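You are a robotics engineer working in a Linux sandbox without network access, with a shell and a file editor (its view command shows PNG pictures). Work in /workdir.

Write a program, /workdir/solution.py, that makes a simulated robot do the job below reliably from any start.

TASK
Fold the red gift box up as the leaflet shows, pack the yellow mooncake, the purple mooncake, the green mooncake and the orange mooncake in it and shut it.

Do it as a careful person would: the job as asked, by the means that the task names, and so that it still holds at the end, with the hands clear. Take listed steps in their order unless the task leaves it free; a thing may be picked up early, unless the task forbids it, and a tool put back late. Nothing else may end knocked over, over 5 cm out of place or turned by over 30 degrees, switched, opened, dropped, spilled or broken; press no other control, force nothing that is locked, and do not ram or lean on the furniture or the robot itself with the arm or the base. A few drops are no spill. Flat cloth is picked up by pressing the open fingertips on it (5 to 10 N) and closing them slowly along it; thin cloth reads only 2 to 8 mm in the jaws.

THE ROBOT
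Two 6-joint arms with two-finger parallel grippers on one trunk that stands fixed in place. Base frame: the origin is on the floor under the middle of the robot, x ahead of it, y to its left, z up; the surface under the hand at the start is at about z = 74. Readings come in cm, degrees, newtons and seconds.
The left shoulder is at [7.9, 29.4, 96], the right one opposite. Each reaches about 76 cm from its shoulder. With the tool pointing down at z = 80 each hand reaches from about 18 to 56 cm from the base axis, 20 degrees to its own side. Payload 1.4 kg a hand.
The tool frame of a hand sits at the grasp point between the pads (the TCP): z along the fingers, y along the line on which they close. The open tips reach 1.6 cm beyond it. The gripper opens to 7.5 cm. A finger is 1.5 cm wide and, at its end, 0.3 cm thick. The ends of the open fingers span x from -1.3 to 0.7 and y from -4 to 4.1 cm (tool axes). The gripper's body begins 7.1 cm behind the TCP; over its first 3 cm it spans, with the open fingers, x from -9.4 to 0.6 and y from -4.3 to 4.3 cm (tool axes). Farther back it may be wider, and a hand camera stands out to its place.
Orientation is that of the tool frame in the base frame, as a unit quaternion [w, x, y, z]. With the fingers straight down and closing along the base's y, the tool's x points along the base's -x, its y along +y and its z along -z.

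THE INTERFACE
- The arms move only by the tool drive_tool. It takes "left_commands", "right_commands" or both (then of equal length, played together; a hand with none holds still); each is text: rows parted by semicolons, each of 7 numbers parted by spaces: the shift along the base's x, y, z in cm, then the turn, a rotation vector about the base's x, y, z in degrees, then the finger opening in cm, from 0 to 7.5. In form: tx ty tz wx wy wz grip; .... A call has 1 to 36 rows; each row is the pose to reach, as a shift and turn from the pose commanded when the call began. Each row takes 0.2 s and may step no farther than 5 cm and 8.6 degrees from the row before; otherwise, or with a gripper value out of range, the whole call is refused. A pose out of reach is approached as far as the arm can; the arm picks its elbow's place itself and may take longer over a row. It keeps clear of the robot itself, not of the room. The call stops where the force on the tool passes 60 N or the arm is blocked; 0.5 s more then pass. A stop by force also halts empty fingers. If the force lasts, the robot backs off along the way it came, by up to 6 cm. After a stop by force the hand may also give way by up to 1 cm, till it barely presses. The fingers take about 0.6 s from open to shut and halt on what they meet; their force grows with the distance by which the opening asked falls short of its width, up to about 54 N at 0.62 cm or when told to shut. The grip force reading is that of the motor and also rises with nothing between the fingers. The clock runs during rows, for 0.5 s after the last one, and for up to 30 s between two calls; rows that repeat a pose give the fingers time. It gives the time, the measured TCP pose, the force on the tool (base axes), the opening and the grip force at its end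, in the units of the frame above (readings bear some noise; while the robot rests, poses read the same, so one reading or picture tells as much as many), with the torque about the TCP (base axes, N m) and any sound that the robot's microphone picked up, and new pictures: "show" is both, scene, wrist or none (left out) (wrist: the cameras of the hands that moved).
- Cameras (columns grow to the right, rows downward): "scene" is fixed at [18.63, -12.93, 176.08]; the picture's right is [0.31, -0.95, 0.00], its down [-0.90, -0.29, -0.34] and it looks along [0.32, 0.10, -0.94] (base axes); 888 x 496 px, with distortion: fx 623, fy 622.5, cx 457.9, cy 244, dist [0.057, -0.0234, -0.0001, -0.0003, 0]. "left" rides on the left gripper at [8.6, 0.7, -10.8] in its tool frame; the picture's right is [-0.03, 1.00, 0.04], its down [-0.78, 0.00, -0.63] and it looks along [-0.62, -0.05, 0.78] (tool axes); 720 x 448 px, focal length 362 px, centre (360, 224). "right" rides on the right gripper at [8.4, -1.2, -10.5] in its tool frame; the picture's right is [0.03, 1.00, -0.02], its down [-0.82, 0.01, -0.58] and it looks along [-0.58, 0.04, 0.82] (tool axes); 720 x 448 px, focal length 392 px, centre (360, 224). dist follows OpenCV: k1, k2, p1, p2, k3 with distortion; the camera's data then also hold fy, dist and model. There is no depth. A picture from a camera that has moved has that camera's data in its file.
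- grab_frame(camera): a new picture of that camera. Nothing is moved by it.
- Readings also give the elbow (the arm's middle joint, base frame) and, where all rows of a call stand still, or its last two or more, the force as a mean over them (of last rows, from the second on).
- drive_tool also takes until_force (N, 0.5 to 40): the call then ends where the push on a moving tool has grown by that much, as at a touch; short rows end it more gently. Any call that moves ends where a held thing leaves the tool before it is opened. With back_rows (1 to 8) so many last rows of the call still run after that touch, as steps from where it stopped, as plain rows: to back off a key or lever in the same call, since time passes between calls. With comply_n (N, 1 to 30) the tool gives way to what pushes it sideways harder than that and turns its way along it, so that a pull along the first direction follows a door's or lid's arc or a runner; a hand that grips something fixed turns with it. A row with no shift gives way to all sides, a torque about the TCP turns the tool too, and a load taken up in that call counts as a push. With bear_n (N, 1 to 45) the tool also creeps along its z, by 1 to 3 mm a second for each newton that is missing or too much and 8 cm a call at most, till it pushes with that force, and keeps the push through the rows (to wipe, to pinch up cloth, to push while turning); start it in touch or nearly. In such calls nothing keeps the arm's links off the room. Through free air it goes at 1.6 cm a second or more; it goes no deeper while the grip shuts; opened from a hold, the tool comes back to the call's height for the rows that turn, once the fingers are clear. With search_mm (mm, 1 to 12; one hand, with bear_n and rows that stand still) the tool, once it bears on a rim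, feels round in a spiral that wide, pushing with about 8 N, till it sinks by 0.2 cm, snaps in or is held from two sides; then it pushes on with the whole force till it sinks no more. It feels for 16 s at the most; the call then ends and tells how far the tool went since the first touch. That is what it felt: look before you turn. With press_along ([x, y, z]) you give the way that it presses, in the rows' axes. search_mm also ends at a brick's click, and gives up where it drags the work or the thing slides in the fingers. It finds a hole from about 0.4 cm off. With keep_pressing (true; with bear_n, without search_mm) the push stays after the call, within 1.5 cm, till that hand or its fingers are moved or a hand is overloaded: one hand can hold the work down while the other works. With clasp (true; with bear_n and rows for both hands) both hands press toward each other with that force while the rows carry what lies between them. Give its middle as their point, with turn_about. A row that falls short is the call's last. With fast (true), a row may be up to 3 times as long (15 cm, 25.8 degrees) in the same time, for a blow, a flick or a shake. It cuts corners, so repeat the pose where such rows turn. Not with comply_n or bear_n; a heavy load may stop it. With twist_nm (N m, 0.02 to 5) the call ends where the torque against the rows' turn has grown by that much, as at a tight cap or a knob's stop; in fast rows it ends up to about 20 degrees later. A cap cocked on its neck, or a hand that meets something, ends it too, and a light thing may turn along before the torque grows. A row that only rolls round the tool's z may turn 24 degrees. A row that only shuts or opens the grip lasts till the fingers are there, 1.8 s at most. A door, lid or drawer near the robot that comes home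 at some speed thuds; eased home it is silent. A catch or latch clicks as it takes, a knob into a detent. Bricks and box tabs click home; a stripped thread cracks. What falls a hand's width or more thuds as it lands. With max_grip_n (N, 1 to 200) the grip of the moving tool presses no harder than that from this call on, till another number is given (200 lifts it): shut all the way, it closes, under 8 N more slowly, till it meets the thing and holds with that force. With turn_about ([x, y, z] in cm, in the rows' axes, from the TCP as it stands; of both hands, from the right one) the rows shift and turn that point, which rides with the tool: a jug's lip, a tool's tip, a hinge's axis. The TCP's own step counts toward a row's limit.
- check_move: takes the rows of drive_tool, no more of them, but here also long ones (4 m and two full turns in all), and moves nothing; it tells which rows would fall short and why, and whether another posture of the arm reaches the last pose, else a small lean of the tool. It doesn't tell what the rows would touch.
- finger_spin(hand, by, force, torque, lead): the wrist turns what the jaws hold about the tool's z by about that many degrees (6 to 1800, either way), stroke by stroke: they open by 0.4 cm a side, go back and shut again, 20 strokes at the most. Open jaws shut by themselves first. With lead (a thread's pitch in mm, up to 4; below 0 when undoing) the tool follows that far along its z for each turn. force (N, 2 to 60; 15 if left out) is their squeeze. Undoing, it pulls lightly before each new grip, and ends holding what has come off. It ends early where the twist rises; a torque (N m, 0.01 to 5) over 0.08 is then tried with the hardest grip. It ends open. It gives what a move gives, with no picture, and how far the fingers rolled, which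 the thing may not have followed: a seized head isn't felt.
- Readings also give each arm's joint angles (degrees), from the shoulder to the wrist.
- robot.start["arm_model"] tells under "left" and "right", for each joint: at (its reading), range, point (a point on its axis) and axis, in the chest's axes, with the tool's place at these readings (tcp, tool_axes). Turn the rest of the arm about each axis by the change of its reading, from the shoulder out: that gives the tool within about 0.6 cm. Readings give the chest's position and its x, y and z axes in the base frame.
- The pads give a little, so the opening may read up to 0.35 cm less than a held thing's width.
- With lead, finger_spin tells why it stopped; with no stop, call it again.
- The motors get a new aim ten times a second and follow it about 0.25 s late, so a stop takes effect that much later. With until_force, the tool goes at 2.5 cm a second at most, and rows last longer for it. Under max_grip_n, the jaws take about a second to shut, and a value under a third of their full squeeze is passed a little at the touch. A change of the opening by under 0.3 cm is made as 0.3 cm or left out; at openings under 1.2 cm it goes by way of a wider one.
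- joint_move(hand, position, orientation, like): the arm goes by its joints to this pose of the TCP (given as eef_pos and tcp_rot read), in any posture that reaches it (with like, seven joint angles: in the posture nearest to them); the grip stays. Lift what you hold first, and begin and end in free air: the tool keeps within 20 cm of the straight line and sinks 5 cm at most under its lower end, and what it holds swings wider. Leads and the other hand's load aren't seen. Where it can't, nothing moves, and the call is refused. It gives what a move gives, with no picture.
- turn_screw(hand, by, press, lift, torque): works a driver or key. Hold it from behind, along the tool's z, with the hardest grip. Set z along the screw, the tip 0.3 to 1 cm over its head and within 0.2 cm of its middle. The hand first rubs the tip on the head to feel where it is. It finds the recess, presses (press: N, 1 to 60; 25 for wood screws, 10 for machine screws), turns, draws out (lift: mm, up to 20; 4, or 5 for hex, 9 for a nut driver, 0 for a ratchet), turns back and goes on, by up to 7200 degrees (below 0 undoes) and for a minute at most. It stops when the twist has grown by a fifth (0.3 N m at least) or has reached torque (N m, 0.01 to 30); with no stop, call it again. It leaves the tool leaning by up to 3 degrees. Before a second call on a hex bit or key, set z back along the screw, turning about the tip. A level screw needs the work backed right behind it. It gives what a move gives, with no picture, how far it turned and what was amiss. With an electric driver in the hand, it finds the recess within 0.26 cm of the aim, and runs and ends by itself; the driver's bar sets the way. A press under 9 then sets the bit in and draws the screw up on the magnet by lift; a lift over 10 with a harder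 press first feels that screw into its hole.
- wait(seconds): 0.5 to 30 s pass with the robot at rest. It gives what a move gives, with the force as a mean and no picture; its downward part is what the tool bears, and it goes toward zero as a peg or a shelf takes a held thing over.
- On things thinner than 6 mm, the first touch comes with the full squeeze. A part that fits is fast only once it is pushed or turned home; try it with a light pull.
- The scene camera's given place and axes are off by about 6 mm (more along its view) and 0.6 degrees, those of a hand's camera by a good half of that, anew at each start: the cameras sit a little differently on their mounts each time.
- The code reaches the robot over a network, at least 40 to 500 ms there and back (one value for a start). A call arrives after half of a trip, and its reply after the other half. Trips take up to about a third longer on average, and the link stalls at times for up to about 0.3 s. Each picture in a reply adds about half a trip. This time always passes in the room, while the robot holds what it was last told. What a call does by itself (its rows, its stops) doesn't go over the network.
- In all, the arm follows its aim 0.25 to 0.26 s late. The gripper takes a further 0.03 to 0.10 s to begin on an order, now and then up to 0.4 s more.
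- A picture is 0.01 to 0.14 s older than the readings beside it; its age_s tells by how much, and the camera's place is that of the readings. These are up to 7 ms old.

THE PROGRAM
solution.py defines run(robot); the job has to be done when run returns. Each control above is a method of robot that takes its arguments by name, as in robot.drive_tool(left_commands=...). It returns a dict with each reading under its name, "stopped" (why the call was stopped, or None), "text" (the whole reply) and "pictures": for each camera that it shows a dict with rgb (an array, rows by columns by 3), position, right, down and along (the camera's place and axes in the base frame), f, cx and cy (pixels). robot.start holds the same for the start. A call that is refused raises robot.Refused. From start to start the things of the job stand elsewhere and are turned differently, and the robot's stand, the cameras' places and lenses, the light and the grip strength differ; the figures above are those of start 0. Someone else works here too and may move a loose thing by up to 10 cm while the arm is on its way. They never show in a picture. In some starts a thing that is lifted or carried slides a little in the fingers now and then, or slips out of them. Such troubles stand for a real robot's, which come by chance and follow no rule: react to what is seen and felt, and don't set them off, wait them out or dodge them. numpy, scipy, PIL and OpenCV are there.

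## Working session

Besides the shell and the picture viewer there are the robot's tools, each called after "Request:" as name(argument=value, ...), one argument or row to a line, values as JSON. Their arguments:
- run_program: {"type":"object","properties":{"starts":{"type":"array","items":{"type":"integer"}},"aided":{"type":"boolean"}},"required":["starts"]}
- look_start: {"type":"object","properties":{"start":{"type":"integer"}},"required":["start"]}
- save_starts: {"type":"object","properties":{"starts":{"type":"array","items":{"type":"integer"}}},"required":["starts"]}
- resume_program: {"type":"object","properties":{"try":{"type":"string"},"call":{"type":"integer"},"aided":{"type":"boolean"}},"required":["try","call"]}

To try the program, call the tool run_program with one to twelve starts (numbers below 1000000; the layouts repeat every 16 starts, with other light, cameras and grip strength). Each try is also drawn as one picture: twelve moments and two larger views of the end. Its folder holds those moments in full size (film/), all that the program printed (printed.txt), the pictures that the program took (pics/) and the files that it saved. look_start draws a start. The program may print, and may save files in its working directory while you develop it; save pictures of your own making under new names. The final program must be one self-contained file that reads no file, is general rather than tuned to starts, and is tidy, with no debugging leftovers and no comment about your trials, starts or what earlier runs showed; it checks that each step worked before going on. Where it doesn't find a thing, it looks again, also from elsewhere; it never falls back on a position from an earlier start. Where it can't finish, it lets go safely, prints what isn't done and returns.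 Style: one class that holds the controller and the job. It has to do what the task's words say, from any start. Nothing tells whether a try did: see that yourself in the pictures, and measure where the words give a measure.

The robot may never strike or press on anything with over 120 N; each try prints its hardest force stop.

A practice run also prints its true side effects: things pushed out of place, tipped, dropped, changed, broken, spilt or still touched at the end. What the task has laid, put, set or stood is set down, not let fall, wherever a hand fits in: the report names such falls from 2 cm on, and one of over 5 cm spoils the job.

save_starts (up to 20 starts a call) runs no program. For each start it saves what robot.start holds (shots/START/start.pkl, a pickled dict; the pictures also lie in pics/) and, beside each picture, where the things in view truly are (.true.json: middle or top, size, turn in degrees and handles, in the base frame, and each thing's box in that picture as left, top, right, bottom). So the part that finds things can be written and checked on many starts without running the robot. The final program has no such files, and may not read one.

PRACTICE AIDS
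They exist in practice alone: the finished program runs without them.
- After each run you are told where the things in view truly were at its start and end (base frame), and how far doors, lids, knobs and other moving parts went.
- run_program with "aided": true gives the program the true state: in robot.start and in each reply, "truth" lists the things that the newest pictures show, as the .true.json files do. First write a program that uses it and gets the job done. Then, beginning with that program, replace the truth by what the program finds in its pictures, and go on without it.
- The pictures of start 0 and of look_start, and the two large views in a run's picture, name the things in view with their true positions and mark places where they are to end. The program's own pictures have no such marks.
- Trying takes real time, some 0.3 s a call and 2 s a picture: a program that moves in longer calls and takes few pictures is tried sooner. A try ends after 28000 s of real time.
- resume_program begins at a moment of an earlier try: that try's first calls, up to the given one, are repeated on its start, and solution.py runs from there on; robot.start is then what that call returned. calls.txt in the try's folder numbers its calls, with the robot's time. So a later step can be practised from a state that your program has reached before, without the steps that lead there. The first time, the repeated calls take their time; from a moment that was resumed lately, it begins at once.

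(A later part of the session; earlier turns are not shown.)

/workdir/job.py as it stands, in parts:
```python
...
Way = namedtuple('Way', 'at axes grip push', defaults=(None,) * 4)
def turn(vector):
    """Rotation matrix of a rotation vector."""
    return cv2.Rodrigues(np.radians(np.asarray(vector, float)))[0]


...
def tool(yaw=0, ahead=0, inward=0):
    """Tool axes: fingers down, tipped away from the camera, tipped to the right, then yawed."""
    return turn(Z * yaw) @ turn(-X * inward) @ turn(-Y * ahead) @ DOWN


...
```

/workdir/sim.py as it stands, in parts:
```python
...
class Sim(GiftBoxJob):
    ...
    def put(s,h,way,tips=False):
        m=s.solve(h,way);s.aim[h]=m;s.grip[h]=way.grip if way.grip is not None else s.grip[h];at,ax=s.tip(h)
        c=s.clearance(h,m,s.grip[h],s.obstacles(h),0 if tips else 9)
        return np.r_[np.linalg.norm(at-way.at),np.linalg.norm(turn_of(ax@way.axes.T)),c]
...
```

```bash
cd /workdir && tail -c +29001 src/d_job.py; cat src/e_cake.py
```

```text
ect({'lid': 89, 'tuck flap': 91})
        self.inspect(hand, 'lid')


    # ------------------------------------------------------------------------ the mooncakes

    def on_table(self, points):
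        """Points in the frame of the leaflet, which stands square at the back of the table."""
        return (points - self.leaflet[:3]) @ turn(Z * self.leaflet[3])

    @staticmethod
    def nearer_hand(place):
        return 'left' if place[1] > 0 else 'right'

    def sight(self, name, view, ruled_out):
        """The place in a view that looks most like this cake and is not known to be something else."""
        lowest, highest = CAKE_HUES[name]
        for square in self.squares(view, np.array([40, 0, self.state[2]]), 75, .35, [self.cake_size - .1], range(0, 90, 15)):
            back, side, _ = self.on_table(square.place[:3])
            if (self.table_front - 8 < back < 25 * (abs(side) > LEAFLET_HALF + 12) and abs(side) < 65
                    and lowest < square.hue < highest
                    and all(np.linalg.norm(square.place[:2] - other[:2]) > 4 for other in [*self.cakes.values(), *ruled_out])):
                return square.place

    def measure(self, view, place):
        """Fits a square block to the edges near a place; gives nothing unless it is the block of a cake."""
        pose, chance = self.camera_pose(self.state, view), np.random.default_rng(0)
        image = np.log(view.picture['rgb'].astype(np.float32) + 15)
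        unit = np.array([(x, y, z) for z in (1, 0) for x, y in ((.5, -.5), (.5, .5), (-.5, .5), (-.5, -.5))])
        starts, ends = np.r_[0:8, 0:4], np.array([1, 2, 3, 0, 5, 6, 7, 4, 4, 5, 6, 7])

        def corners(blocks):
            x, y, heading, size, height = blocks.T[..., None]
            u, v = size * unit[:, 0], size * unit[:, 1]
            return np.stack([x + u * cos(heading) - v * sin(heading), y + u * sin(heading) + v * cos(heading),
                             place[2] + height * unit[:, 2]], -1)

        def rate(blocks, reach):
            points = corners(blocks)
            facing = ((points[:, :4] - points[:, [3, 0, 1, 2]]) * (pose[0] - points[:, :4])).sum(2) > 0
            pixels = project(view.picture, pose, points)
            along = pixels[:, ends] - pixels[:, starts]
            length = np.linalg.norm(along, axis=2) + 1e-6
            normal = (along[..., ::-1] * (reach, -reach) / length[..., None])[:, :, None]
            line = pixels[:, starts, None] + along[:, :, None] * np.linspace(.08, .92, 8)[:, None]
            smooth = cv2.GaussianBlur(image, (0, 0), reach / 2)
            one, other, free = (sample(plane, spots.reshape(len(blocks), -1, 2)).reshape(len(blocks), 12, 8, -1)
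                                for plane, spots in ((smooth, line + normal), (smooth, line - normal), (view.free, line)))
            step = ((one - other) * (free > 0)).mean(2)
            step = np.linalg.norm(2 * step - 1.3 * step.mean(2, keepdims=True), axis=2)
            weight = np.c_[facing | True, facing, (facing != np.roll(facing, 1, 1)) / 2]
            return (weight * step / (step + .25)).sum(1) / weight.sum(1)

        blocks = np.c_[place[:2] + chance.uniform(-2.5, 2.5, (9000, 2)), chance.uniform(0, 90, 9000),
                       np.tile((self.cake_size, CAKE_HEIGHT), (9000, 1))]
        for reach in (5, 4, 3, 2.5, 2, 1.6, 1.4, 1.2):
            scores = rate(blocks, reach)
            best = blocks[np.argsort(-scores)[:int(3 * reach ** 2)]]
            blocks = best[chance.integers(len(best), size=1500)] + chance.normal(size=(1500, 5)) * (1, 1, 15, .8, .4) * reach / 30
            blocks[:, 3:] = np.clip(blocks[:, 3:], (4.9, 2.1), (6.2, 2.8))
        x, y, heading, size, _ = best[0]
        top = corners(best[:1])[0, :4]
        colour = np.median(sample(view.picture['rgb'], project(view.picture, pose, (.78 * top + .22 * top.mean(0))[None])), 1)
        hue, saturation, _ = cv2.cvtColor(colour[None].astype(np.float32), cv2.COLOR_RGB2HSV)[0, 0]
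        if scores.max() > .52 and 13 < hue < 342 and saturation > .15:
            return Square(scores.max(), np.array([x, y, place[2], place[3] + wrap(heading - place[3], 90)]), size, hue)

    def look_at(self, place):
        """A view of a place on the table from above."""
        hand = self.nearer_hand(place)
        frame = np.r_[place[:3], bearing(*(place[:3] - shoulder(hand))[:2])]
        ways = [self.gazing(tool(yaw, ahead), 0 * Z, distance) for distance in (28, 36) for ahead in (20, 35, 5, 50)
                for yaw in (0, -40, 40)]
        self.travel(hand, self.roomiest(hand, ways, place=frame), frame)
        self.idle.add(hand)
        return self.view(hand)

    def locate(self, name):
        """Finds a cake from close by: where it lay last, else where a camera shows it, else by a search."""
        hint, ruled_out = self.cakes.pop(name, None), []
        search = [np.array([x, k * y, self.state[2]]) for x, y in ((48, 28), (28, 38), (60, 10), (50, 48), (15, 52)) for k in (1, -1)]
        for _ in range(30):
            hint = self.sight(name, self.view('scene'), ruled_out) if hint is None else hint
            if hint is None and not search:
                break
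            view = self.look_at(search.pop(0) if hint is None else hint)
            if hint is not None:
                cake = self.measure(view, hint)
                if cake:
                    self.cakes[name], self.cake_size = cake.place, cake.size
                    return
                ruled_out.append(hint)
            hint = self.sight(name, view, ruled_out)
        raise Unfinished(f'the {name} mooncake is not to be found')

    def grasps(self, aheads):
        """Waypoints with the jaws astride a cake, in the cake's frame."""
        return [Way(turn(Z * yaw) @ (min(.3, (25 - ahead) / 30), 0, .7), tool(yaw, ahead), 7.5)
                for ahead in aheads for yaw in (0, 90, -90, 180)]

    def pick(self, name, aheads):
        """Takes a cake gently and lifts it; tells the hand, and its pose in the frame of the cake."""
        for _ in range(5):
            self.locate(name)
            place = self.cakes.pop(name)
            hand = self.nearer_hand(place)
            way = self.roomiest(hand, self.grasps(aheads), 3.5, place)
            self.cakes[name] = place
            self.travel(hand, way._replace(at=way.at + 5.5 * Z), place)
            self.settle(hand)
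            cake = self.measure(self.view(hand), place)
            self.idle.add(hand)
            if not cake or np.linalg.norm(cake.place[:2] - place[:2]) > 1.5 or abs(cake.place[3] - place[3]) > 10:
                continue
            place = cake.place
            del self.cakes[name]
            self.move(hand, way._replace(at=way.at + 2.6 * Z), place=place, speed=1)
            self.settle(hand)
            self.move(hand, way, place=place, speed=.7)
            self.squeeze(hand, CAKE_GRIP)
            self.squeeze(hand, CAKE_GRIP)
            held = Way(*self.tip(hand, place=place))
            self.move(hand, Way(way.at + 4 * Z), place=place, speed=.7)
            if self.holds_cake(hand):
                quarter = turn(-Z * 90 * round(bearing(*held.axes[:2, 1]) / 90 - 1))
                self.idle.discard(hand)
                self.carried[hand] = name, held, place
                return hand, Way(quarter @ held.at, quarter @ held.axes)
            self.cakes[name] = place
            self.move(hand, Way(grip=7.5))
        raise Unfinished(f'the {name} mooncake cannot be picked up')

    def holds_cake(self, hand):
        return abs(self.width(hand) - self.cake_size) < .7

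    def put(self, hand, held, place, height, short=0):
        """Sets the cake down, `short` of its place, and slides it home; tells whether it was held to the end."""
        name = self.carried[hand][0]
        self.travel(hand, held._replace(at=held.at + (-short, 0, height)), place)
        self.settle(hand)
        kept = self.holds_cake(hand)
        if kept:
            self.move(hand, Way(held.at + (-short, 0, .5)), place=place, speed=.7)
            self.settle(hand)
            self.move(hand, Way(held.at + .3 * Z), Way(), Way(held.at - .1 * Z), Way(), place=place, speed=.3)
            self.move(hand, Way(grip=self.width(hand) + .9), Way(), Way(), place=place)
            self.move(hand, Way(held.at + (-short, 0, height + 1)), place=place, speed=1)
        del self.carried[hand]
        self.move(hand, Way(grip=7.5))
        self.cakes[name] = place
        self.idle.add(hand)
        return kept

    def ease(self, place, aheads):
        """How freely a cake at this place can be taken with the fingers at each of these slopes."""
        hand = self.nearer_hand(place)
        obstacles = self.obstacles(hand)
        return min(max(self.room(hand, way, obstacles, 3.5, place) for way in self.grasps([ahead])) for ahead in aheads)

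    @staticmethod
    def clear_by(place, boxes):
        """How far a place lies outside the room that the hands need around the box at any of its places."""
        x, y, _ = np.array([(place[:3] - box[:3]) @ turn(Z * box[3]) for box in boxes]).T
        return np.max([np.abs(y) - 36, -21 - x, x - 36], 0).min()

    def set_aside(self, name, boxes):
        """Moves a cake to where it is out of the way and easy to take up again."""
        for _ in range(4):
            start = self.cakes.pop(name)
            for hand in SIDE:
                self.park(hand)
            if self.clear_by(start, boxes) > -1.5 and self.ease(start, SLOPES) > 0:
                self.cakes[name] = start
                return
            spots = []
            for back, side in np.mgrid[self.table_front + 5:5:3, -54:55:3].reshape(2, -1).T:
                at = self.leaflet[:3] + turn(Z * self.leaflet[3]) @ (back, side, 0)
                hand = self.nearer_hand(at)
                out = (at - shoulder(hand))[:2]
                gap = min([np.linalg.norm(at - other[:3]) for other in self.cakes.values()])
                cost = (4 * max(0, -self.clear_by(at, boxes)) + 20 * max(0, 11 - gap) + abs(np.linalg.norm(out) - 42) / 4
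                        + max(0, abs(side) - 48) + 100 * (hand != self.nearer_hand(start)))
                spots.append((cost, *at, bearing(*out)))
            spot = max((np.array(spot[1:]) for spot in sorted(spots)[:12]), key=lambda spot: min(.5, self.ease(spot, SLOPES)))
            self.cakes[name] = start
            self.put(*self.pick(name, (25, 12, 40, 0, 52)), spot, 4)
            self.locate(name)

    def pack(self, name, end, side):
        """Lays a cake into a quarter of the box, as far back as it goes, so that the tuck finds room in front."""
        hand, held = self.pick(name, [SLOPES[end > 0]])
        size = self.width(hand) + .05
        self.expect()
        self.inspect(OTHER[hand], 'front wall')
        x = FLOOR_X - CARD / 2 - size * (1 - end / 2)
        place = np.r_[self.state[:3] + turn(Z * self.state[3]) @ (x, side * (size / 2 + .9), CARD), self.state[3]]
        return self.put(hand, held, place, WALL + 1.5, 1.2 if end > 0 else FLOOR_X - CARD / 2 - size)
```

```bash
cd /workdir && cat lg.sh; sed -n '/fold the front wall/,/== s.fold_ears/p' runs/097_start0/log.txt | cut -c1-150 | head -70
```

```text
cd /workdir; n=$(ls runs | tail -1 | cut -c1-3); for d in runs/${n}_*; do echo "## $d"; sed -n "/${1:-==}/,\$p" $d/log.txt | grep -v -E "^\.|${2:-^$}"; done
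-- fold the front wall 188 
.189 travel r -10.9,36.3,23.2 e 0.1,-0.2,0.0 w7.5   
.190 travel l -11.8,4.3,4.8 e -0.5,0.8,-0.5 w6.0   
 191 push_fron l -11.3,3.8,2.2 e 0.0,0.3,-0.1 w6.0   
 192 settle l -11.1,3.5,2.4 e 0.2,0.0,0.1 w6.0   
 193 settle l -11.2,3.4,2.4 e 0.1,-0.1,0.1 w6.0   
 194 settle l -11.3,3.3,2.4 e 0.0,-0.2,0.1 w6.0   
 195 settle l -11.3,3.4,2.3 e -0.0,-0.1,0.0 w6.0   
.196 travel r 8.0,4.7,8.8 e -0.2,-0.3,-0.2 w4.1   
 197 push_fron r 12.2,4.8,7.1 e -0.0,-0.2,-0.0 w0.0   box(44.2 3.0 74.6 0 t4) bw=52
 198 push_fron l -8.1,3.4,2.0 e -0.2,-0.1,-0.3 w6.0   box(46.3 2.8 74.5 -2 t3)
 199 push_fron r 7.7,4.9,9.2 e 0.2,-0.1,0.0 w0.0   
.200 travel r 3.5,7.3,4.1 e -0.3,0.3,-0.2 w3.5   
 201 hold_down r 3.0,7.5,-0.8 e -0.8,0.5,-1.1 w3.5   box(46.5 2.9 74.2 -2 t0)
 204 OBS lrs 0.77 -0.1,-0.5,-0.3,-0.3 fw=3 bw=52 llw=25 0.2s
 205 follow l -7.3,3.0,2.9 e 1.7,-0.5,1.1 w5.7 F2.3  
 206 follow l -8.0,3.1,3.2 e 0.7,-0.4,0.7 w5.7 F0.6  
 207 follow l -7.6,3.1,4.0 e 0.7,-0.4,0.7 w5.4 F0.9  
 208 follow l -7.4,3.2,4.4 e 0.5,-0.3,0.5 w5.4 F0.6  
 209 follow l -6.7,3.0,5.4 e 0.7,-0.5,0.8 w5.1 F1.0  
 210 follow l -5.7,3.1,6.3 e 1.2,-0.4,1.1 w5.1 F1.5  
 211 follow l -5.1,2.9,7.0 e 1.3,-0.6,1.3 w5.1 F1.9  
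 212 follow l -4.1,3.1,7.7 e 1.7,-0.4,1.5 w5.1 F2.3  
 213 follow l -3.6,3.3,8.0 e 1.6,-0.2,1.5 w5.1 F2.3  
 214 follow l -3.2,3.5,7.2 e 1.2,0.0,0.7 w5.1 F2.3  
 215 follow l -2.5,3.5,7.2 e 1.3,-0.0,0.7 w5.1 F2.3  
 216 follow l -2.1,3.6,6.7 e 1.0,0.1,0.4 w5.1 F2.3  
 217 follow l -1.6,3.6,6.4 e 0.8,0.1,0.2 w5.1 F2.3  
 218 follow l -1.3,3.6,5.9 e 0.5,0.1,-0.0 w5.1 F2.3  
 219 follow l -1.1,3.7,5.2 e 0.1,0.2,-0.4 w5.1 F2.3  
 220 follow l -0.4,3.7,4.7 e 0.3,0.2,-0.4 w5.1 F2.3  
 221 push_fron l -2.6,5.6,0.4 e -2.6,2.1,-3.7 w5.0   
 223 push_fron l -6.2,3.7,6.0 e -0.3,0.2,-0.3 w5.1   
 224 push_fron l -10.8,3.7,4.7 e -0.2,0.2,-0.1 w7.0   
 225 push_fron l -9.7,3.7,8.8 e 0.1,0.0,0.1 w7.0   
 228 OBS lrs 0.77 0.1,-0.4,-0.3,-0.5 bw=52 lfe=-40?(0) llw=25 0.9s
 229 let_go r 1.0,8.7,7.1 e -0.0,-0.3,0.2 w3.5   
-- fold the front wall 229 AGAIN1
.230 travel l -11.8,3.8,5.1 e -0.5,0.3,-0.2 w6.0   
 231 push_fron l -11.5,3.7,2.1 e -0.2,0.2,-0.2 w6.0   
 232 settle l -11.3,3.5,2.2 e -0.0,0.0,-0.1 w6.0   
.233 travel r 9.6,5.0,8.6 e -0.1,0.0,-0.1 w1.7   
 234 push_fron r 13.2,4.8,6.2 e -0.0,-0.2,0.0 w0.0   box(46.7 2.9 75.6 -2 t12)
 235 push_fron l -7.8,3.5,2.3 e 0.1,-0.0,0.0 w6.0   
 236 push_fron r 9.1,4.8,9.0 e 0.3,-0.2,0.1 w0.0   
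.237 travel r 3.8,7.0,4.0 e 0.0,0.0,-0.3 w3.5   
 238 hold_down r 3.1,7.2,-0.8 e -0.7,0.2,-1.1 w3.5   box(47.6 3.3 74.2 -7 t0) fw=11
 241 OBS lrs 0.77 -0.1,-0.6,-0.3,0.5 fw=11 bw=51 llw=24 0.5s
 242 follow l -9.6,3.0,1.6 e -0.6,-0.5,-0.2 w5.7 F2.3  
 243 follow l -9.5,3.1,1.8 e -0.8,-0.4,-0.8 w5.5 F3.2  
 244 follow l -9.0,3.5,2.5 e -0.6,0.0,-0.8 w5.5 F4.4  box(47.9 3.4 74.2 -8 t0) fw=18
 245 follow l -8.5,3.6,3.6 e -0.6,0.1,-0.3 w5.2 F4.8  fw=29
 246 follow l -7.5,3.5,4.9 e -0.1,-0.0,0.3 w5.2 F5.7  fw=44
 247 follow l -6.0,3.3,6.1 e 0.9,-0.2,0.9 w4.9 F6.1  fw=64
 248 follow l -5.4,3.3,6.6 e 1.0,-0.2,0.8 w4.9 F5.6  fw=72
 249 follow l -5.1,3.4,6.8 e 0.7,-0.1,0.6 w4.9 F5.0  fw=75
 250 follow l -4.8,3.5,6.9 e 0.4,-0.0,0.5 w4.9 F4.3  fw=80
 251 follow l -3.9,3.4,6.9 e 0.5,-0.1,0.4 w4.9 F3.8  fw=89
 252 follow l -3.4,3.3,6.8 e 0.4,-0.2,0.3 w4.9 F3.1  fw=95
 253 follow l -2.9,3.3,6.7 e 0.1,-0.2,0.3 w4.9 F2.6  fw=100
 254 follow l -2.3,3.3,6.4 e 0.1,-0.2,0.2 w4.9 F2.5  fw=108
 255 follow l -1.7,3.3,6.0 e 0.0,-0.2,0.1 w4.9 F2.5  fw=115
 256 follow l -1.1,3.3,5.7 e 0.1,-0.2,0.2 w4.9 F2.5  fw=123
 257 follow l -0.5,3.2,5.3 e 0.2,-0.3,0.2 w4.9 F2.7  fw=132
 258 push_fron l 0.1,3.5,2.2 e -0.0,-0.0,-2.0 w5.0   rfe=-75 fw=161 lfe=-75
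 260 push_fron l -6.0,3.7,6.4 e -0.1,0.2,0.1 w5.2   rfe=-45 fw=96 lfe=-45
 261 push_fron l -10.0,3.4,4.8 e 0.6,-0.1,-0.0 w7.0   fw=83
 262 push_fron l -8.6,3.3,9.1 e 0.4,-0.1,0.3 w7.0   
 265 OBS lrs 0.75 -0.0,-0.6,-0.3,0.1 fw=83 bw=50 lfe=-40?(-45) llw=24 rfe=-45 0.7s
 266 let_go r 2.3,8.2,7.0 e -0.2,-0.4,0.1 w3.5   
```

```bash
cd /workdir && for k in 2 3 4 6 10 12 14; do echo "# $k"; grep -B8 -m1 'fold the front wall' runs/097_start$k/log.txt | grep OBS | cut -c1-100 | tail -1; sed -n '/fold the front wall/,/== s.fold_ears/p' runs/097_start$k/log.txt | grep -E '^--|push_fron r.*box|hold_down|OBS' | sed -E 's/ +/ /g; s/ e [^ ]+ w[0-9.]+//' | cut -c1-110; done
```

```text
# 2
 237 OBS rs 0.82 -0.1,0.3,0.0,0.3 bw=62 rlw=27 0.2s
-- fold the front wall 238 
 243 push_fron r 12.0,4.8,7.3 box(41.1 -7.9 75.8 7 t7) bw=55
 247 hold_down r 3.1,6.9,-0.4 box(43.4 -7.7 75.1 5 t0) fw=5
 250 OBS lrs 0.76 -0.6,0.3,0.0,0.6 fw=10(5) bw=55 rlw=28 0.2s
 274 OBS lrs 0.82 -0.3,-0.1,0.0,-0.1 fw=6 bw=55 lfe=-40?(0) rfe=-40?(0) rlw=29 0.8s
-- fold the front wall 275 AGAIN1
 281 push_fron r 12.9,5.0,6.5 box(45.0 -7.7 76.4 -3 t12)
 283 push_fron r 8.6,5.0,9.2 box(44.9 -7.7 76.2 -3 t10)
 285 hold_down r 3.1,7.0,-0.5 box(45.5 -7.4 75.1 -4 t0) fw=18
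 288 OBS lrs 0.75 -0.1,0.1,-0.0,0.5 fw=16 bw=52 lfe=-40?(0) rfe=-40?(0) rlw=28 0.8s
 312 OBS lrs 0.72 -0.4,-0.1,-0.0,0.3 fw=82 bw=52 lfe=-40?(-45) rfe=-42 rlw=29 0.9s
# 3
 225 OBS rs 0.92 1.2,-0.4,0.0,-0.1 bw=58 rlw=30 0.2s
-- fold the front wall 226 
 233 push_fron r 12.6,5.0,6.8 box(43.9 -2.2 76.0 1 t8) bw=52
 237 hold_down r 3.2,7.5,-0.4 box(45.2 -2.1 75.0 -1 t0) fw=5
 240 OBS lrs 0.86 0.9,-0.3,0.0,-0.5 fw=10(5) bw=51 rlw=30 0.2s
 264 OBS lrs 0.88 1.0,-0.5,0.0,-0.2 fw=42 bw=51 lfe=-40?(0) rfe=-40?(0) rlw=30 0.8s
-- fold the front wall 265 AGAIN1
 271 push_fron r 13.4,5.1,6.2 box(45.4 -2.1 75.7 -2 t6) bw=45
 273 push_fron r 9.1,5.0,8.9 box(45.3 -2.1 75.0 -2 t0)
.275 hold_down r 3.2,7.7,-0.5 
 278 OBS lrs 0.75 1.0,-0.5,0.0,0.0 fw=30(41) bw=43 lfe=-40?(0) rfe=-40?(0) rlw=30 0.6s
 302 OBS lrs 0.85 1.3,-0.8,0.0,-0.1 fw=83 bw=42 lfe=-40?(-45) rfe=-46 rlw=31 0.8s
# 4
 233 OBS ls 0.94 0.3,0.2,0.1,0.3 bw=66 llw=29 0.2s
-- fold the front wall 234 
 240 push_fron r 11.6,4.9,7.7 box(43.4 1.8 73.6 -3 t3) bw=55
.244 hold_down r 2.9,7.7,-0.5 
 247 OBS lrs 0.74 -0.1,0.4,0.1,0.3 fw=6(0) bw=56 llw=29 0.2s
 271 OBS lrs 0.84 0.1,0.3,0.1,0.2 bw=56 lfe=-40?(0) llw=29 rfe=-40?(0) 0.8s
-- fold the front wall 272 AGAIN1
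 277 push_fron r 12.8,4.9,6.6 box(46.2 1.4 74.7 -5 t13)
 281 hold_down r 3.2,7.1,-0.5 box(47.0 1.8 73.3 -6 t0) fw=13
 284 OBS lrs 0.86 0.1,0.0,0.1,0.0 fw=11 bw=55 lfe=-40?(0) llw=28 0.6s
 308 OBS lrs 0.81 0.4,0.0,0.1,0.5 fw=82 bw=55 lfe=-40?(-45) llw=28 rfe=-47 0.7s
# 6
 274 OBS ls 0.92 0.0,-0.5,-0.2,-0.3 bw=65 llw=23 0.2s
-- fold the front wall 275 
 284 push_fron r 11.6,4.9,7.8 box(44.3 2.3 73.5 1 t2) bw=58
 286 push_fron r 6.9,5.2,9.3 box(44.3 2.3 73.2 1 t0)
.288 hold_down r 2.9,7.4,-0.8 
 291 OBS lrs 0.82 0.1,-0.9,-0.2,-0.8 bw=56 llw=23 0.2s
 315 OBS lrs 0.83 0.2,-0.8,-0.2,-0.9 bw=56 lfe=-40?(0) llw=23 0.7s
-- fold the front wall 316 AGAIN1
 321 push_fron r 12.8,4.9,6.7 box(44.9 2.2 74.6 3 t12)
 325 hold_down r 3.1,7.1,-0.7 box(45.8 2.6 73.2 0 t0) fw=7
 328 OBS lrs 0.86 0.0,-1.0,-0.2,-0.4 fw=20?(7) bw=55 lfe=-40?(0) llw=22 0.4s
 352 OBS lrs 0.79 -0.1,-0.8,-0.2,-0.8 fw=36 bw=55 lfe=-40?(0) llw=22? rfe=-40?(1) 2.5s
-- fold the front wall 353 AGAIN2
 359 push_fron r 13.0,4.8,6.6 box(48.0 2.1 74.0 -12 t7) bw=49
 361 push_fron r 8.4,5.1,9.1 box(48.1 1.9 73.2 -12 t0)
 363 hold_down r 3.1,7.5,-0.8 box(48.4 2.0 73.2 -12 t0)
 366 OBS lrs 0.84 0.4,-0.9,-0.3,0.1 fw=29(35) bw=49 llw=22 1.0s
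 390 OBS lrs 0.77 -0.0,-1.0,-0.3,-0.5 fw=82 bw=49 lfe=-40?(-45) llw=21 rfe=-43 1.0s
# 10
 228 OBS ls 0.77 0.2,0.7,-0.1,1.0 bw=61 llw=23 0.2s
-- fold the front wall 229 
 235 push_fron r 12.2,4.9,7.1 box(43.9 0.0 75.2 0 t5) bw=54
 239 hold_down r 3.0,7.4,-0.5 box(46.2 0.0 74.6 -2 t0)
 242 OBS lrs 0.79 -0.1,0.8,-0.2,0.4 bw=54 llw=24 0.2s
 266 OBS lrs 0.77 0.1,0.8,-0.2,0.3 bw=54 llw=24 rfe=-40?(0) 0.8s
-- fold the front wall 267 AGAIN1
 275 push_fron r 12.8,4.9,6.3 box(46.4 0.0 75.9 -2 t12)
 279 hold_down r 3.1,7.2,-0.5 box(47.3 0.4 74.6 -6 t0) fw=6
 282 OBS lrs 0.77 -0.1,0.5,-0.2,0.2 fw=6 bw=53 llw=24 rfe=-40?(0) 0.8s
 306 OBS lrs 0.81 -0.0,0.7,-0.2,0.4 fw=72 bw=53 llw=25 rfe=-40?(-1) 1.6s
# 12
 247 OBS rs 0.96 0.1,0.1,-0.2,-0.0 bw=67 rlw=30 0.2s
-- fold the front wall 248 
 253 push_fron r 11.7,4.7,8.0 box(45.0 -2.8 74.0 3 t4) bw=58
 257 hold_down r 3.2,7.1,-0.7 box(47.4 -2.9 73.5 1 t0)
 260 OBS lrs 0.80 -0.6,0.1,-0.2,-0.3 fw=12(1) bw=57 rlw=31 0.2s
 284 OBS lrs 0.81 -0.3,0.1,-0.2,-0.6 bw=57 lfe=-40?(1) rlw=30 0.7s
-- fold the front wall 285 AGAIN1
 291 push_fron r 12.7,4.9,6.9 box(47.6 -3.0 74.9 1 t12)
 295 hold_down r 3.3,7.0,-0.8 box(48.3 -2.6 73.5 -1 t0) fw=12
 298 OBS lrs 0.83 -0.2,-0.3,-0.2,0.1 fw=14 bw=56 lfe=-40?(1) rlw=31 0.4s
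 322 OBS lrs 0.81 -0.2,-0.3,-0.2,0.7 fw=84 bw=56 lfe=-40?(-45) rfe=-40?(-45) rlw=32 0.8s
# 14
 242 OBS ls 0.94 0.4,-0.0,-0.5,0.3 bw=59 llw=28 0.2s
-- fold the front wall 243 
 249 push_fron r 12.3,4.8,7.1 box(44.9 2.5 74.0 3 t3) bw=53
 253 hold_down r 2.8,7.3,-0.8 box(47.3 2.3 73.6 1 t0)
 256 OBS lrs 0.78 -0.2,0.2,-0.5,-0.3 fw=7(1) bw=52 llw=28 0.2s
 280 OBS lrs 0.78 0.1,0.3,-0.5,-0.4 fw=4(1) bw=51 lfe=-40?(0) llw=29 0.8s
-- fold the front wall 281 AGAIN1
 289 push_fron r 13.4,4.9,6.2 box(47.5 2.3 74.8 1 t10)
 293 hold_down r 2.9,7.3,-0.9 box(48.2 2.6 73.6 -2 t0) fw=7
 296 OBS lrs 0.76 -0.1,0.1,-0.5,-0.2 fw=11(7) bw=50 lfe=-40?(0) llw=28 0.4s
 320 OBS lrs 0.72 0.1,0.2,-0.5,0.1 fw=84 bw=49(53) lid=4(0) lfe=-40?(-45) llw=28 rfe=-40?(-45) 0.7s
```

```bash
cd /workdir && cat sim.py | cut -c1-220; cat t20.py | cut -c1-220; cat ed.py
```

```text
from job import *
import traceback,tr
np.set_printoptions(suppress=True,linewidth=220,precision=1)
def fm(v): return ','.join('%.1f'%x for x in v)
class R: pass
class Sim(GiftBoxJob):
    def __init__(s,place=(44,0,74,0),**ang):
        r=R();r.start=tr.start(0);s.aim=None;r.Refused=KeyError
        super().__init__(r);s.state[:4]=place;s.leaflet=np.array([80,0,74,0.]);s.warn=[];s.set(**ang)
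        for h in SIDE: s.aim[h]=s.solve(h,Way((33,34,97),tool(0,15)),WORLD)
    def set(s,**ang):
        for n,i in CREASE.items():
            a=''.join(x[0] for x in n.split()) if n!='lid' else 'lid'
            if a in ang: s.state[i]=ang[a]
            if n[:4] in('left','righ') and a[1:] in ang: s.state[i]=ang[a[1:]]
    def motors(s,h): return s.aim[h] if s.aim else super().motors(h)
    def width(s,h): return s.grip[h]
    def put(s,h,way,tips=False):
        m=s.solve(h,way);s.aim[h]=m;s.grip[h]=way.grip if way.grip is not None else s.grip[h];at,ax=s.tip(h)
        c=s.clearance(h,m,s.grip[h],s.obstacles(h),0 if tips else 9)
        return np.r_[np.linalg.norm(at-way.at),np.linalg.norm(turn_of(ax@way.axes.T)),c]
    def gaps(s,h,skip=2.0):
        "gap of the hand (without the last cm of the fingers) to each panel"
        b=s.body(h);tip,ax=true_links(s.state,h,s.aim[h])[3];b=b[(b[:,:3]-tip)@ax[:,2]<-skip]
        T,S=panel_frames(s.state);o={}
        for i,n in enumerate(NAMES):
            l=(b[:,:3]-S[i])@T[i];out=np.maximum((BOUNDS[i,:,:2]@l[:,:2].T-BOUNDS[i,:,2:]).max(0),0)
            o[n]=(np.hypot(out,l[:,2]-.15)-.15-b[:,3]).min()
        return o
    def near(s,h,lim=.3,skip=2.0): return ' '.join('%s:%.1f'%(''.join(x[0] for x in n.split()),g) for n,g in s.gaps(h,skip).items() if g<lim)
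    def solve(s,h,way,place=None):
        m=super().solve(h,way,place);at,ax=s.tip(h,m,place)
        s.miss=np.maximum(getattr(s,'miss',0),[np.linalg.norm(at-way.at),np.linalg.norm(turn_of(ax@way.axes.T))]);return m
    def play(s,h,rows,**k):
        who='>'.join(f.name for f in traceback.extract_stack() if f.name not in('play','move','<module>','<lambda>','attempt'))
        ob=s.obstacles(h);c=np.min([s.clearance(h,m,g,ob,0 if who.endswith('travel') else 9) for m,g,_ in rows[::2]+rows[-1:]],0)
        w=' '.join('%s:%.1f'%(n,v) for n,v in zip(('arm','card','table','trunk','leaf'),c) if v<(.3 if n!='card' or who.endswith('travel') else -9))
        if s.miss[0]>.3 or s.miss[1]>5: w+=' miss %.1fcm %.0fdeg'%tuple(s.miss)
        if getattr(s,'watch',None) and not who.endswith('travel'):
            o={}
            for r in rows:
                s.aim[h],s.grip[h]=r[:2]
                for n,g in s.gaps(h).items(): o[n]=min(g,o.get(n,9))
            w+=''.join(' %s:%.1f'%(''.join(x[0] for x in n.split()),g) for n,g in o.items() if g<1.2 and re.search(s.watch,n))
        if w: s.warn.append('%s %s %s'%(who,h[0],w))
        s.miss=np.zeros(2);s.aim[h],s.grip[h],s.push[h]=rows[-1]
    def room(s,*a,**k):
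        m=getattr(s,'miss',np.zeros(2));r=super().room(*a,**k);s.miss=m;return r
    def bench(s,*a):
        r=super().bench(*a);s.miss=np.zeros(2);s.__dict__.setdefault('B',[]).append(r[[0,1,3]].astype(int).tolist());return r
    def settle(s,h): pass
    def view(s,*a): pass
    def observe(s,*a,**k): s.doubt=np.diag(np.minimum(np.diag(s.doubt),1));return .9
    def dwell(s,*a): s.clicks=1
from t23 import *
def one(i):
    T=tr.truth(i);b=T['red gift box'];s=Sim((*b['centre'][:2],b['centre'][2]-.15,wrap(b['yaw']+90)))
    s.leaflet=pickle.load(open('leaf.pkl','rb'))[i];s.leaflet[2]=s.state[2]
    s.table_front=s.on_table(s.obstacles('left')[0].data)[:,0].min()-1
    o='%d '%i
    try: s.fold_end_walls();s.fold_ears();s.fold_side_walls();s.fold_lid_flaps();s.close_box()
    except Unfinished as e: o+='EXC %s '%e
    if len(sys.argv)==2: print(s.state[:4],[w for w in s.warn if "leaf" in w])
    return o+str(s.B)+summary(s)
for l in Pool(2).map(one,list(map(int,sys.argv[1:])) or range(16),1): print(l[:400])
def rep(f,a,b):
    f=f if '.' in f else 'src/'+{'a':'a_head','b':'b_see','c':'c_move','d':'d_job','e':'e_cake','f':'f_main'}[f]+'.py'
    s=open(f).read();assert s.count(a)==1,(f,a,s.count(a));open(f,'w').write(s.replace(a,b))
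def fn(f,name,b):
    import re
    f=f if '.' in f else 'src/'+{'a':'a_head','b':'b_see','c':'c_move','d':'d_job','e':'e_cake','f':'f_main'}[f]+'.py'
    s=open(f).read();m=re.search(r'^    def %s\(.*?\n(?=\n*(    def |    @|    # ---|\S|\Z))'%name,s,re.S|re.M);assert m,name
    open(f,'w').write(s[:m.start()]+b.strip('\n')+'\n'*bool(b)+s[m.end()+(not b):])
```

```bash
cd /workdir && cat > t24.py <<'E'
from sim import *
for place in ((44,0,74,0),(41,-6,74,9),(47,4,74,-9)):
  s=Sim(place,bw=62,llw=25)
  for yaw,y in ((0,-4),(0,4),(180,4),(180,-4)):
   for ahead in (22,32):
    o=[]
    for ang in (-4,20,35,48):
        F=turn(Z*90);about=np.array([y,5.2,.3])
        w=Way(F@(about+turn(X*ang)@Y*3.3),F@turn(X*ang)@tool(yaw,ahead),6.5)
        r=s.put('left',w);o.append('%.1f/%.0f c%.1f t%.1f'%(r[0],r[1],r[3],r[4:].min()))
    print(place[:2],yaw,y,ahead,' | '.join(o))
E
python3 t24.py
```

```text
(44, 0) 0 -4 22 0.1/26 c7.3 t7.6 | 0.1/18 c6.5 t7.7 | 6.4/33 c5.2 t6.7 | 6.4/43 c4.3 t7.0
(44, 0) 0 -4 32 0.1/30 c6.9 t7.2 | 6.3/30 c5.7 t6.0 | 6.4/38 c6.4 t6.8 | 6.4/47 c5.5 t7.1
(44, 0) 0 4 22 0.1/19 c7.4 t7.7 | 0.0/10 c4.8 t7.0 | 0.1/13 c3.7 t7.6 | 0.1/24 c2.7 t7.9
(44, 0) 0 4 32 0.1/24 c7.0 t7.3 | 0.0/14 c6.1 t7.1 | 0.1/18 c5.3 t7.8 | 6.2/85 c2.8 t6.6
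(44, 0) 180 4 22 0.0/0 c6.9 t7.1 | 0.0/0 c6.4 t7.2 | 0.0/0 c0.8 t6.2 | 0.0/7 c-1.8 t5.6
(44, 0) 180 4 32 0.0/0 c4.6 t4.6 | 0.0/0 c4.9 t5.2 | 0.0/0 c0.8 t5.0 | 0.0/2 c-3.0 t4.5
(44, 0) 180 -4 22 0.0/0 c6.8 t7.1 | 0.0/0 c6.9 t7.2 | 0.0/0 c1.4 t6.2 | 1.0/20 c0.2 t6.2
(44, 0) 180 -4 32 0.0/0 c4.3 t4.6 | 0.0/0 c4.9 t5.2 | 0.0/0 c1.6 t5.0 | 0.0/4 c-2.0 t4.4
(41, -6) 0 -4 22 0.1/41 c6.8 t7.1 | 2.4/36 c7.0 t7.0 | 2.6/39 c6.1 t6.9 | 2.7/44 c4.3 t6.4
(41, -6) 0 -4 32 0.1/44 c7.0 t7.2 | 2.4/41 c7.4 t7.1 | 2.5/44 c7.0 t7.2 | 2.6/49 c6.1 t7.2
(41, -6) 0 4 22 0.1/36 c7.0 t7.3 | 0.1/24 c4.3 t6.8 | 0.1/21 c2.4 t7.0 | 9.0/44 c3.1 t5.7
(41, -6) 0 4 32 0.1/40 c6.6 t6.9 | 0.1/28 c6.2 t7.2 | 9.0/41 c4.3 t5.3 | 9.0/47 c3.7 t5.9
(41, -6) 180 4 22 0.0/0 c6.9 t7.1 | 0.0/0 c6.9 t7.2 | 0.0/0 c2.6 t6.2 | 0.0/0 c-2.5 t4.9
(41, -6) 180 4 32 0.0/0 c4.6 t4.6 | 0.0/0 c4.9 t5.2 | 0.0/0 c3.1 t5.0 | 0.0/0 c-2.1 t4.4
(41, -6) 180 -4 22 0.0/0 c6.8 t7.1 | 0.0/0 c6.9 t7.2 | 0.0/0 c3.5 t6.2 | 0.0/7 c-0.1 t5.2
(41, -6) 180 -4 32 0.0/0 c4.3 t4.6 | 0.0/0 c4.9 t5.2 | 0.0/0 c4.1 t5.0 | 0.0/0 c-1.0 t4.4
(47, 4) 0 -4 22 0.0/12 c7.3 t7.6 | 0.0/6 c6.6 t7.7 | 3.4/73 c2.7 t7.0 | 3.2/76 c3.3 t7.2
(47, 4) 0 -4 32 0.1/17 c6.5 t6.5 | 0.0/12 c7.4 t7.7 | 8.2/35 c3.9 t5.9 | 3.2/75 c4.8 t7.2
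(47, 4) 0 4 22 0.0/4 c7.0 t7.3 | 0.0/0 c5.1 t7.2 | 0.1/13 c4.1 t7.8 | 5.5/90 c-0.7 t6.5
(47, 4) 0 4 32 0.0/9 c5.3 t5.6 | 0.0/3 c6.0 t6.4 | 0.1/16 c5.3 t7.7 | 6.0/74 c0.9 t6.4
(47, 4) 180 4 22 0.0/0 c6.9 t7.1 | 0.0/0 c5.2 t7.2 | 0.0/3 c1.0 t6.5 | 0.1/16 c0.6 t6.8
(47, 4) 180 4 32 0.0/0 c4.6 t4.6 | 0.0/0 c4.4 t5.2 | 0.0/1 c-0.1 t5.0 | 0.1/13 c-1.0 t5.5
(47, 4) 180 -4 22 0.0/0 c6.8 t7.1 | 0.0/0 c5.8 t7.2 | 0.0/5 c1.8 t6.6 | 2.5/38 c0.4 t6.8
(47, 4) 180 -4 32 0.0/0 c4.3 t4.6 | 0.0/0 c4.9 t5.2 | 0.0/0 c0.5 t5.0 | 0.1/12 c-0.3 t4.9
```

```bash
cd /workdir && grep -E 'push_fron l.*fw=' runs/097_start10/log.txt | cut -c1-120; sed -n '/== s.close_box/,$p' runs/097_start6/log.txt | grep -v '^\.' | grep -v settle | sed -E 's/ +/ /g' | cut -c1-150 | head -60
```

```text
 299 push_fron l -3.1,4.7,0.5 e -3.2,1.2,-3.7 w5.1   rfe=-8 lfe=-8 fw=138
 301 push_fron l -6.2,3.5,6.2 e -0.3,0.0,-0.1 w5.1   rfe=-1 lfe=-1 fw=81
 302 push_fron l -10.4,3.5,4.8 e 0.2,-0.0,0.0 w7.0   fw=72
== s.close_box() from call 890 t 1531.8
 893 OBS ls 0.84 -0.1,-0.7,-0.2,-0.5 fw=88 bw=89 tf=65? lfe=90 lbe=90 llw=94? low=89 lwt=87 liw=93 rfe=90 rbe=90 rlw=95 row=89 rwt=87(91) riw=93 0.2s
 895 hold_rim r -3.9,9.5,7.8 e -0.1,0.1,0.0 w3.0 
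 900 hold_rim r -4.1,9.5,6.5 e -0.3,0.0,-0.4 w3.0 
 903 OBS ls 0.83 0.0,-0.7,-0.2,-0.4 fw=88 bw=89 tf=65? lfe=90 lbe=90 llw=95? low=89 lwt=87 liw=93 rfe=90 rbe=90 rlw=94 row=89 rwt=87(91) riw=93(88) 0.
 904 travel l 6.4,0.2,21.6 e 0.0,-0.1,-0.2 w5.1 LIM3 
 905 shut_lid l 6.6,-1.3,20.5 e 0.3,-0.4,0.1 w5.1 LIM3 lid=2
 906 steer l 5.5,-0.8,18.3 e -0.7,0.2,-2.0 w5.1 LIM3 lid=4 tf=74
 907 steer l 4.0,-1.0,19.9 e -0.4,0.0,0.1 w5.1 lid=6 tf=71
 908 steer l 2.8,-0.9,19.6 e 0.1,0.1,0.5 w5.1 lid=9
 909 steer l 1.5,-1.0,18.5 e 0.5,-0.0,0.4 w5.1 lid=14 tf=80
 910 steer l 0.1,-1.1,17.5 e 0.6,-0.1,0.6 w5.1 lid=17 tf=84
 911 steer l -1.8,-1.1,15.9 e 0.1,-0.1,0.3 w5.1 lid=31 tf=78
 912 steer l -3.2,-1.0,14.1 e -0.2,-0.0,-0.1 w5.1 lid=43 tf=73
 913 steer l -4.2,-1.0,12.6 e -0.3,-0.0,-0.4 w5.1 lid=52 tf=70
 914 steer l -4.2,-0.9,12.3 e -0.4,0.1,-0.4 w4.8 tf=74
 915 steer l -4.1,-0.8,12.3 e -0.3,0.2,-0.2 w4.8 tf=78
 916 steer l -3.8,-0.7,12.2 e -0.1,0.3,-0.1 w4.5 tf=88
 917 steer l -3.6,-0.8,12.1 e -0.0,0.2,-0.0 w4.2 tf=95
 918 steer l -3.5,-0.8,12.1 e -0.0,0.2,0.2 w4.2 tf=98
 919 steer l -3.1,-0.8,12.0 e 0.3,0.2,0.3 w3.9 lid=54 tf=108
 920 steer l -2.8,-0.8,12.2 e 0.5,0.2,0.6 w3.6 tf=116
 921 steer l -2.8,-0.9,12.0 e 0.6,0.1,0.7 w3.7 lid=51
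 922 steer l -3.0,-1.0,11.7 e 0.7,-0.0,0.9 w3.7 
 923 steer l -3.7,-1.1,10.6 e 0.2,-0.1,0.3 w3.7 lid=59
 924 steer l -4.5,-1.0,9.0 e -0.3,-0.0,-0.7 w3.7 lid=69 tf=107
 925 steer l -4.5,-1.1,8.6 e -0.2,-0.1,-0.6 w3.8 
 926 steer l -4.6,-1.0,8.3 e -0.1,-0.0,-0.4 w3.8 lid=72
 927 shut_lid l -4.6,-1.4,10.1 e 0.9,-0.4,0.1 w4.5 lid=67 tf=70
 930 OBS lrs 0.75 -0.4,-0.9,-0.1,-0.9 fw=88 bw=89 lid=70 tf=67 lfe=90 lbe=90 llw=95? low=89 lwt=87 liw=93 rfe=90 rbe=90 rlw=93? row=89 rwt=87(91) riw=
 931 steer l -5.5,-1.2,9.0 e 0.2,-0.2,-0.3 w4.5 lid=76 tf=68
 932 steer l -5.7,-1.1,8.2 e 0.2,-0.1,-0.2 w4.5 lid=81
 933 steer l -5.9,-1.1,7.6 e 0.1,-0.1,0.1 w4.5 lid=85 tf=62
 934 steer l -5.9,-1.1,7.3 e 0.2,-0.1,0.5 w4.5 tf=58
 935 shut_lid l -6.0,-1.0,6.9 e 0.1,-0.0,0.3 w4.4 lid=87 tf=41
 937 let_go l -6.0,-0.3,15.0 e 0.1,-0.3,0.3 w4.5 lid=55 tf=54
 940 OBS ls 0.84 0.0,-0.7,-0.1,-0.2 fw=88 bw=90 lid=56 tf=57 lfe=90 lbe=90 llw=95? low=89 lwt=87 liw=93 rfe=90 rbe=90 rlw=93? row=89 rwt=87(91) riw=93
 941 let_go r -3.5,11.7,13.8 e 0.6,-0.3,0.5 w3.0 
END 941 t1604 box(44.6 1.6 73.2 1 t0) yel[-1.8 -3.3 1.3] pur[3.6 3.8 1.3] gre[3.6 -2.4 1.3] ora[-1.8 3.4 1.3] liw=92 lwt=88 low=90 lbe=90 lfe=90 llw=9
```

```bash
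cd /workdir && for k in 2 4 10; do echo "# $k"; sed -n '/== s.close_box/,$p' runs/097_start$k/log.txt | grep -E 'steer|shut_lid' | tail -14 | head -10 | sed -E 's/ +/ /g' | cut -c1-110; done; ls runs/097_start6/film runs/097_start6/pics | tail -22 | tr '\n' ' '
```

```text
# 2
 846 steer l -3.0,-0.9,12.2 e 0.4,0.1,0.4 w3.8 lid=52 tf=113
 847 steer l -3.0,-0.9,11.9 e 0.3,0.1,0.3 w3.8 lid=54 tf=116
 848 steer l -3.0,-0.9,11.8 e 0.4,0.1,0.6 w3.8 
 849 steer l -3.3,-0.9,11.3 e 0.4,0.1,0.5 w3.8 lid=58
 850 steer l -3.8,-0.9,10.5 e 0.2,0.1,0.2 w3.8 lid=62 tf=112
 851 steer l -4.4,-0.9,8.5 e -0.2,0.1,-1.2 w3.8 lid=72 tf=107
 852 steer l -4.5,-0.8,8.5 e -0.1,0.2,-0.8 w3.8 
 853 steer l -4.5,-0.9,8.3 e -0.0,0.1,-0.5 w3.8 
 854 shut_lid l -5.1,-1.6,9.9 e 0.4,-0.6,-0.0 w4.6 lid=68 tf=68
 858 steer l -5.4,-1.5,8.7 e 0.3,-0.5,-0.6 w4.6 lid=77
# 4
 919 steer l -3.1,-0.7,12.1 e 0.3,0.3,0.4 w3.8 tf=113
 920 steer l -3.1,-0.7,11.9 e 0.2,0.3,0.4 w3.8 tf=116
 921 steer l -3.2,-0.7,11.6 e 0.3,0.3,0.4 w3.8 lid=57
 922 steer l -3.5,-0.8,11.2 e 0.2,0.2,0.4 w3.8 lid=59
 923 steer l -3.7,-1.2,10.6 e 0.2,-0.2,0.4 w3.0 box(45.4 -0.3 73.3 -10 t0)
 924 steer l -4.0,-1.4,9.6 e 0.1,-0.4,-0.2 w3.8 lid=64 tf=112
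 925 steer l -4.1,-1.4,9.2 e 0.2,-0.4,0.0 w3.8 
 926 steer l -4.4,-1.4,8.7 e 0.2,-0.4,-0.1 w3.8 lid=70 tf=109
 927 shut_lid l -4.7,-1.3,9.9 e 0.8,-0.3,-0.0 w4.5 lid=67 tf=68
 931 steer l -5.0,-1.0,9.0 e 0.7,-0.0,-0.2 w4.5 rlw=105 lid=74
# 10
 824 steer l -2.8,-1.3,12.4 e 0.6,-0.3,0.7 w3.8 lid=47 tf=114
 825 steer l -2.9,-1.2,12.2 e 0.4,-0.2,0.6 w3.5 lid=50
 826 steer l -3.1,-1.3,11.9 e 0.4,-0.3,0.7 w3.5 
 827 steer l -3.3,-1.2,11.5 e 0.4,-0.2,0.8 w3.6 lid=54
 828 steer l -3.8,-1.4,10.9 e 0.2,-0.4,0.6 w3.6 lid=57
 829 steer l -4.5,-1.1,9.3 e -0.3,-0.1,-0.5 w3.7 lid=66 tf=107
 830 steer l -4.8,-1.0,8.3 e -0.4,-0.0,-0.9 w3.7 lid=71 tf=104
 831 steer l -4.8,-0.9,8.0 e -0.3,0.1,-0.8 w3.8 lid=73
 832 shut_lid l -4.5,-1.3,10.1 e 1.0,-0.3,0.2 w4.7 lid=65
 836 steer l -5.1,-1.1,9.1 e 0.7,-0.1,-0.1 w4.7 lid=73 tf=101
932_right.json 932_right.png 933_scene.json 933_scene.png 936_left.json 936_left.png 937_scene.json 937_scene.png 946_left.json 946_left.png 947_scene.json 947_scene.png 972_left.json 972_left.png 973_right.json 973_right.png 974_scene.json 974_scene.png 983_left.json 983_left.png 984_scene.json 984_scene.png 
```

```bash
cd /workdir && for k in 3 14; do echo "# $k"; grep -v '^\.' runs/097_start$k/log.txt | grep -v settle | tail -16 | head -13 | sed -E 's/ +/ /g' | cut -c1-130; done; sed -n '/== s.fold_ears/,$p' runs/097_start3/log.txt | grep -v settle | head -24 | sed -E 's/ +/ /g' | cut -c1-130
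```

```text
# 3
 634 put l 2.9,3.5,1.1 e 0.2,-0.3,0.4 w5.5 table:-0.6 yel(46.9 3.6 76.5 -91 t0)
 635 put l 3.1,3.2,1.3 e 0.4,-0.5,0.5 w6.4 table:-0.6 
 636 put l 2.1,3.4,10.5 e 0.5,-0.3,0.9 w6.4 table:0.4 
 637 put l 1.9,3.5,10.4 e 0.4,-0.2,0.8 w7.5 yel[3.3 3.5 1.5]
 639 MEAS pur d1.9 0.72 err 1.0,-1.1 y-0 sz0.0 h309
 645 MEAS pur d1.5 0.54 err 2.5,-1.6 y0 sz-0.1 h32
 647 MEAS pur d1.5 0.72 err 1.0,-1.0 y-0 sz0.0 h313
 653 MEAS pur d1.4 0.54 err 2.6,-1.4 y1 sz-0.0 h33
 655 MEAS pur d1.4 0.72 err 0.9,-1.0 y-0 sz0.0 h317
 660 MEAS pur d1.4 0.53 err 2.5,-1.7 y2 sz-0.0 h34
 662 MEAS pur d1.4 0.72 err 1.0,-1.0 y-0 sz0.0 h312
 668 MEAS pur d1.4 0.54 err 2.5,-1.7 y1 sz-0.1 h33
 670 MEAS pur d1.4 0.72 err 1.0,-1.0 y0 sz0.0 h306
# 14
 647 put r 3.1,3.8,1.1 e -0.1,-0.1,0.0 w5.6 table:-0.4 gre(47.3 -1.7 75.1 177 t1)
 648 put r 3.2,3.7,1.2 e -0.0,-0.2,0.1 w6.5 table:-0.4 
 649 put r 2.5,3.4,10.5 e 0.5,-0.6,0.6 w6.5 gre(47.3 -1.8 75.1 179 t0)
 650 put r 2.4,3.5,10.5 e 0.4,-0.5,0.5 w7.5 gre[2.8 -3.4 1.5]
 652 MEAS pur d1.6 0.68 err 0.9,2.1 y-0 sz0.3 h284
 658 MEAS pur d2.3 0.70 err -0.6,1.2 y0 sz0.3 h280
 660 MEAS pur d2.3 0.70 err 0.8,1.7 y-2 sz0.2 h285
 663 MEAS pur d1.9 0.70 err -0.9,1.5 y1 sz0.4 h305
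 665 MEAS pur d1.9 0.69 err 0.8,1.7 y-2 sz0.2 h283
 671 MEAS pur d1.9 0.70 err -1.1,1.4 y1 sz0.4 h291
 673 MEAS pur d1.9 0.70 err 0.8,1.7 y-2 sz0.2 h282
 676 MEAS pur d1.9 0.70 err -0.9,1.4 y1 sz0.4 h301
 678 MEAS pur d1.9 0.70 err 0.8,1.7 y-2 sz0.2 h291
== s.fold_ears() from call 303 t 531.7
-- fold the left inner wall 303 
.304 travel r -12.7,31.6,22.5 e -0.2,-0.0,0.3 w7.5 
.305 travel l 0.0,20.5,4.0 e -0.3,0.4,-0.3 w7.5 
 306 lever l 0.4,20.4,1.2 e 0.1,0.3,-0.1 w7.5 
 308 lever l 0.8,19.7,0.3 e 0.5,0.8,0.2 w7.5 
 309 lever l 0.1,20.2,-0.2 e -0.2,0.5,-0.4 w7.5 
 310 lever l 0.0,20.3,-0.3 e -0.3,0.5,-0.5 w7.2 
 311 lever l -0.0,20.2,-0.3 e -0.3,0.2,-0.5 w7.1 
 312 lever l -0.2,20.2,-0.6 e -0.5,0.1,-0.7 w7.1 
 313 lever l -0.1,20.2,-0.6 e -0.4,-0.1,-0.7 w7.1 
 314 lever l 0.3,18.2,2.3 e 0.0,-0.5,-0.6 w6.5 lwt=4 liw=52
 316 lever l 0.5,18.5,3.1 e 0.2,-0.2,0.1 w7.0 lwt=1 liw=26
 317 lever l 2.2,22.6,7.9 e 0.2,0.0,-0.1 w7.5 box(46.9 -0.6 79.0 -3 t37)
.318 travel l -5.6,27.5,15.6 e -0.3,0.3,0.0 w7.5 
 320 OBS ls 0.27 -0.2,-2.4,-4.1,0.9 fw=83? bw=42? lfe=-40?(-45) liw=18?(26) rfe=-46? rlw=31? 8.1s
NOTE refind 320
.321 travel l -16.9,17.7,18.5 e 0.0,0.2,0.2 w7.5 
.322 travel r -15.8,12.9,18.7 e 0.1,-0.0,0.4 w7.5 
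 325 OBS lrs 0.39 9.1,-0.5,-4.1,-5.1 fw=83? bw=42?(46) lfe=-40?(-45) liw=18?(26) rfe=-46? rlw=31? 24.9s
 325 OBS lrs 0.70 -1.4,-0.3,-4.2,-0.3 fw=83 bw=53(46) lfe=-40?(-45) liw=27 rfe=-43 rlw=33 23.9s
 326 travel l 3.1,2.9,5.9 e -0.3,-0.1,-0.4 w4.2 card:0.1 box(46.5 -0.5 78.4 -3 t32) fw=87
 327 refind l -0.6,3.0,0.6 e -0.0,-0.0,0.3 w0.0 box(45.4 -0.5 75.0 -3 t0) bw=47
 328 let_go l -0.5,3.9,8.5 e -0.0,-0.6,0.3 w2.0 
```

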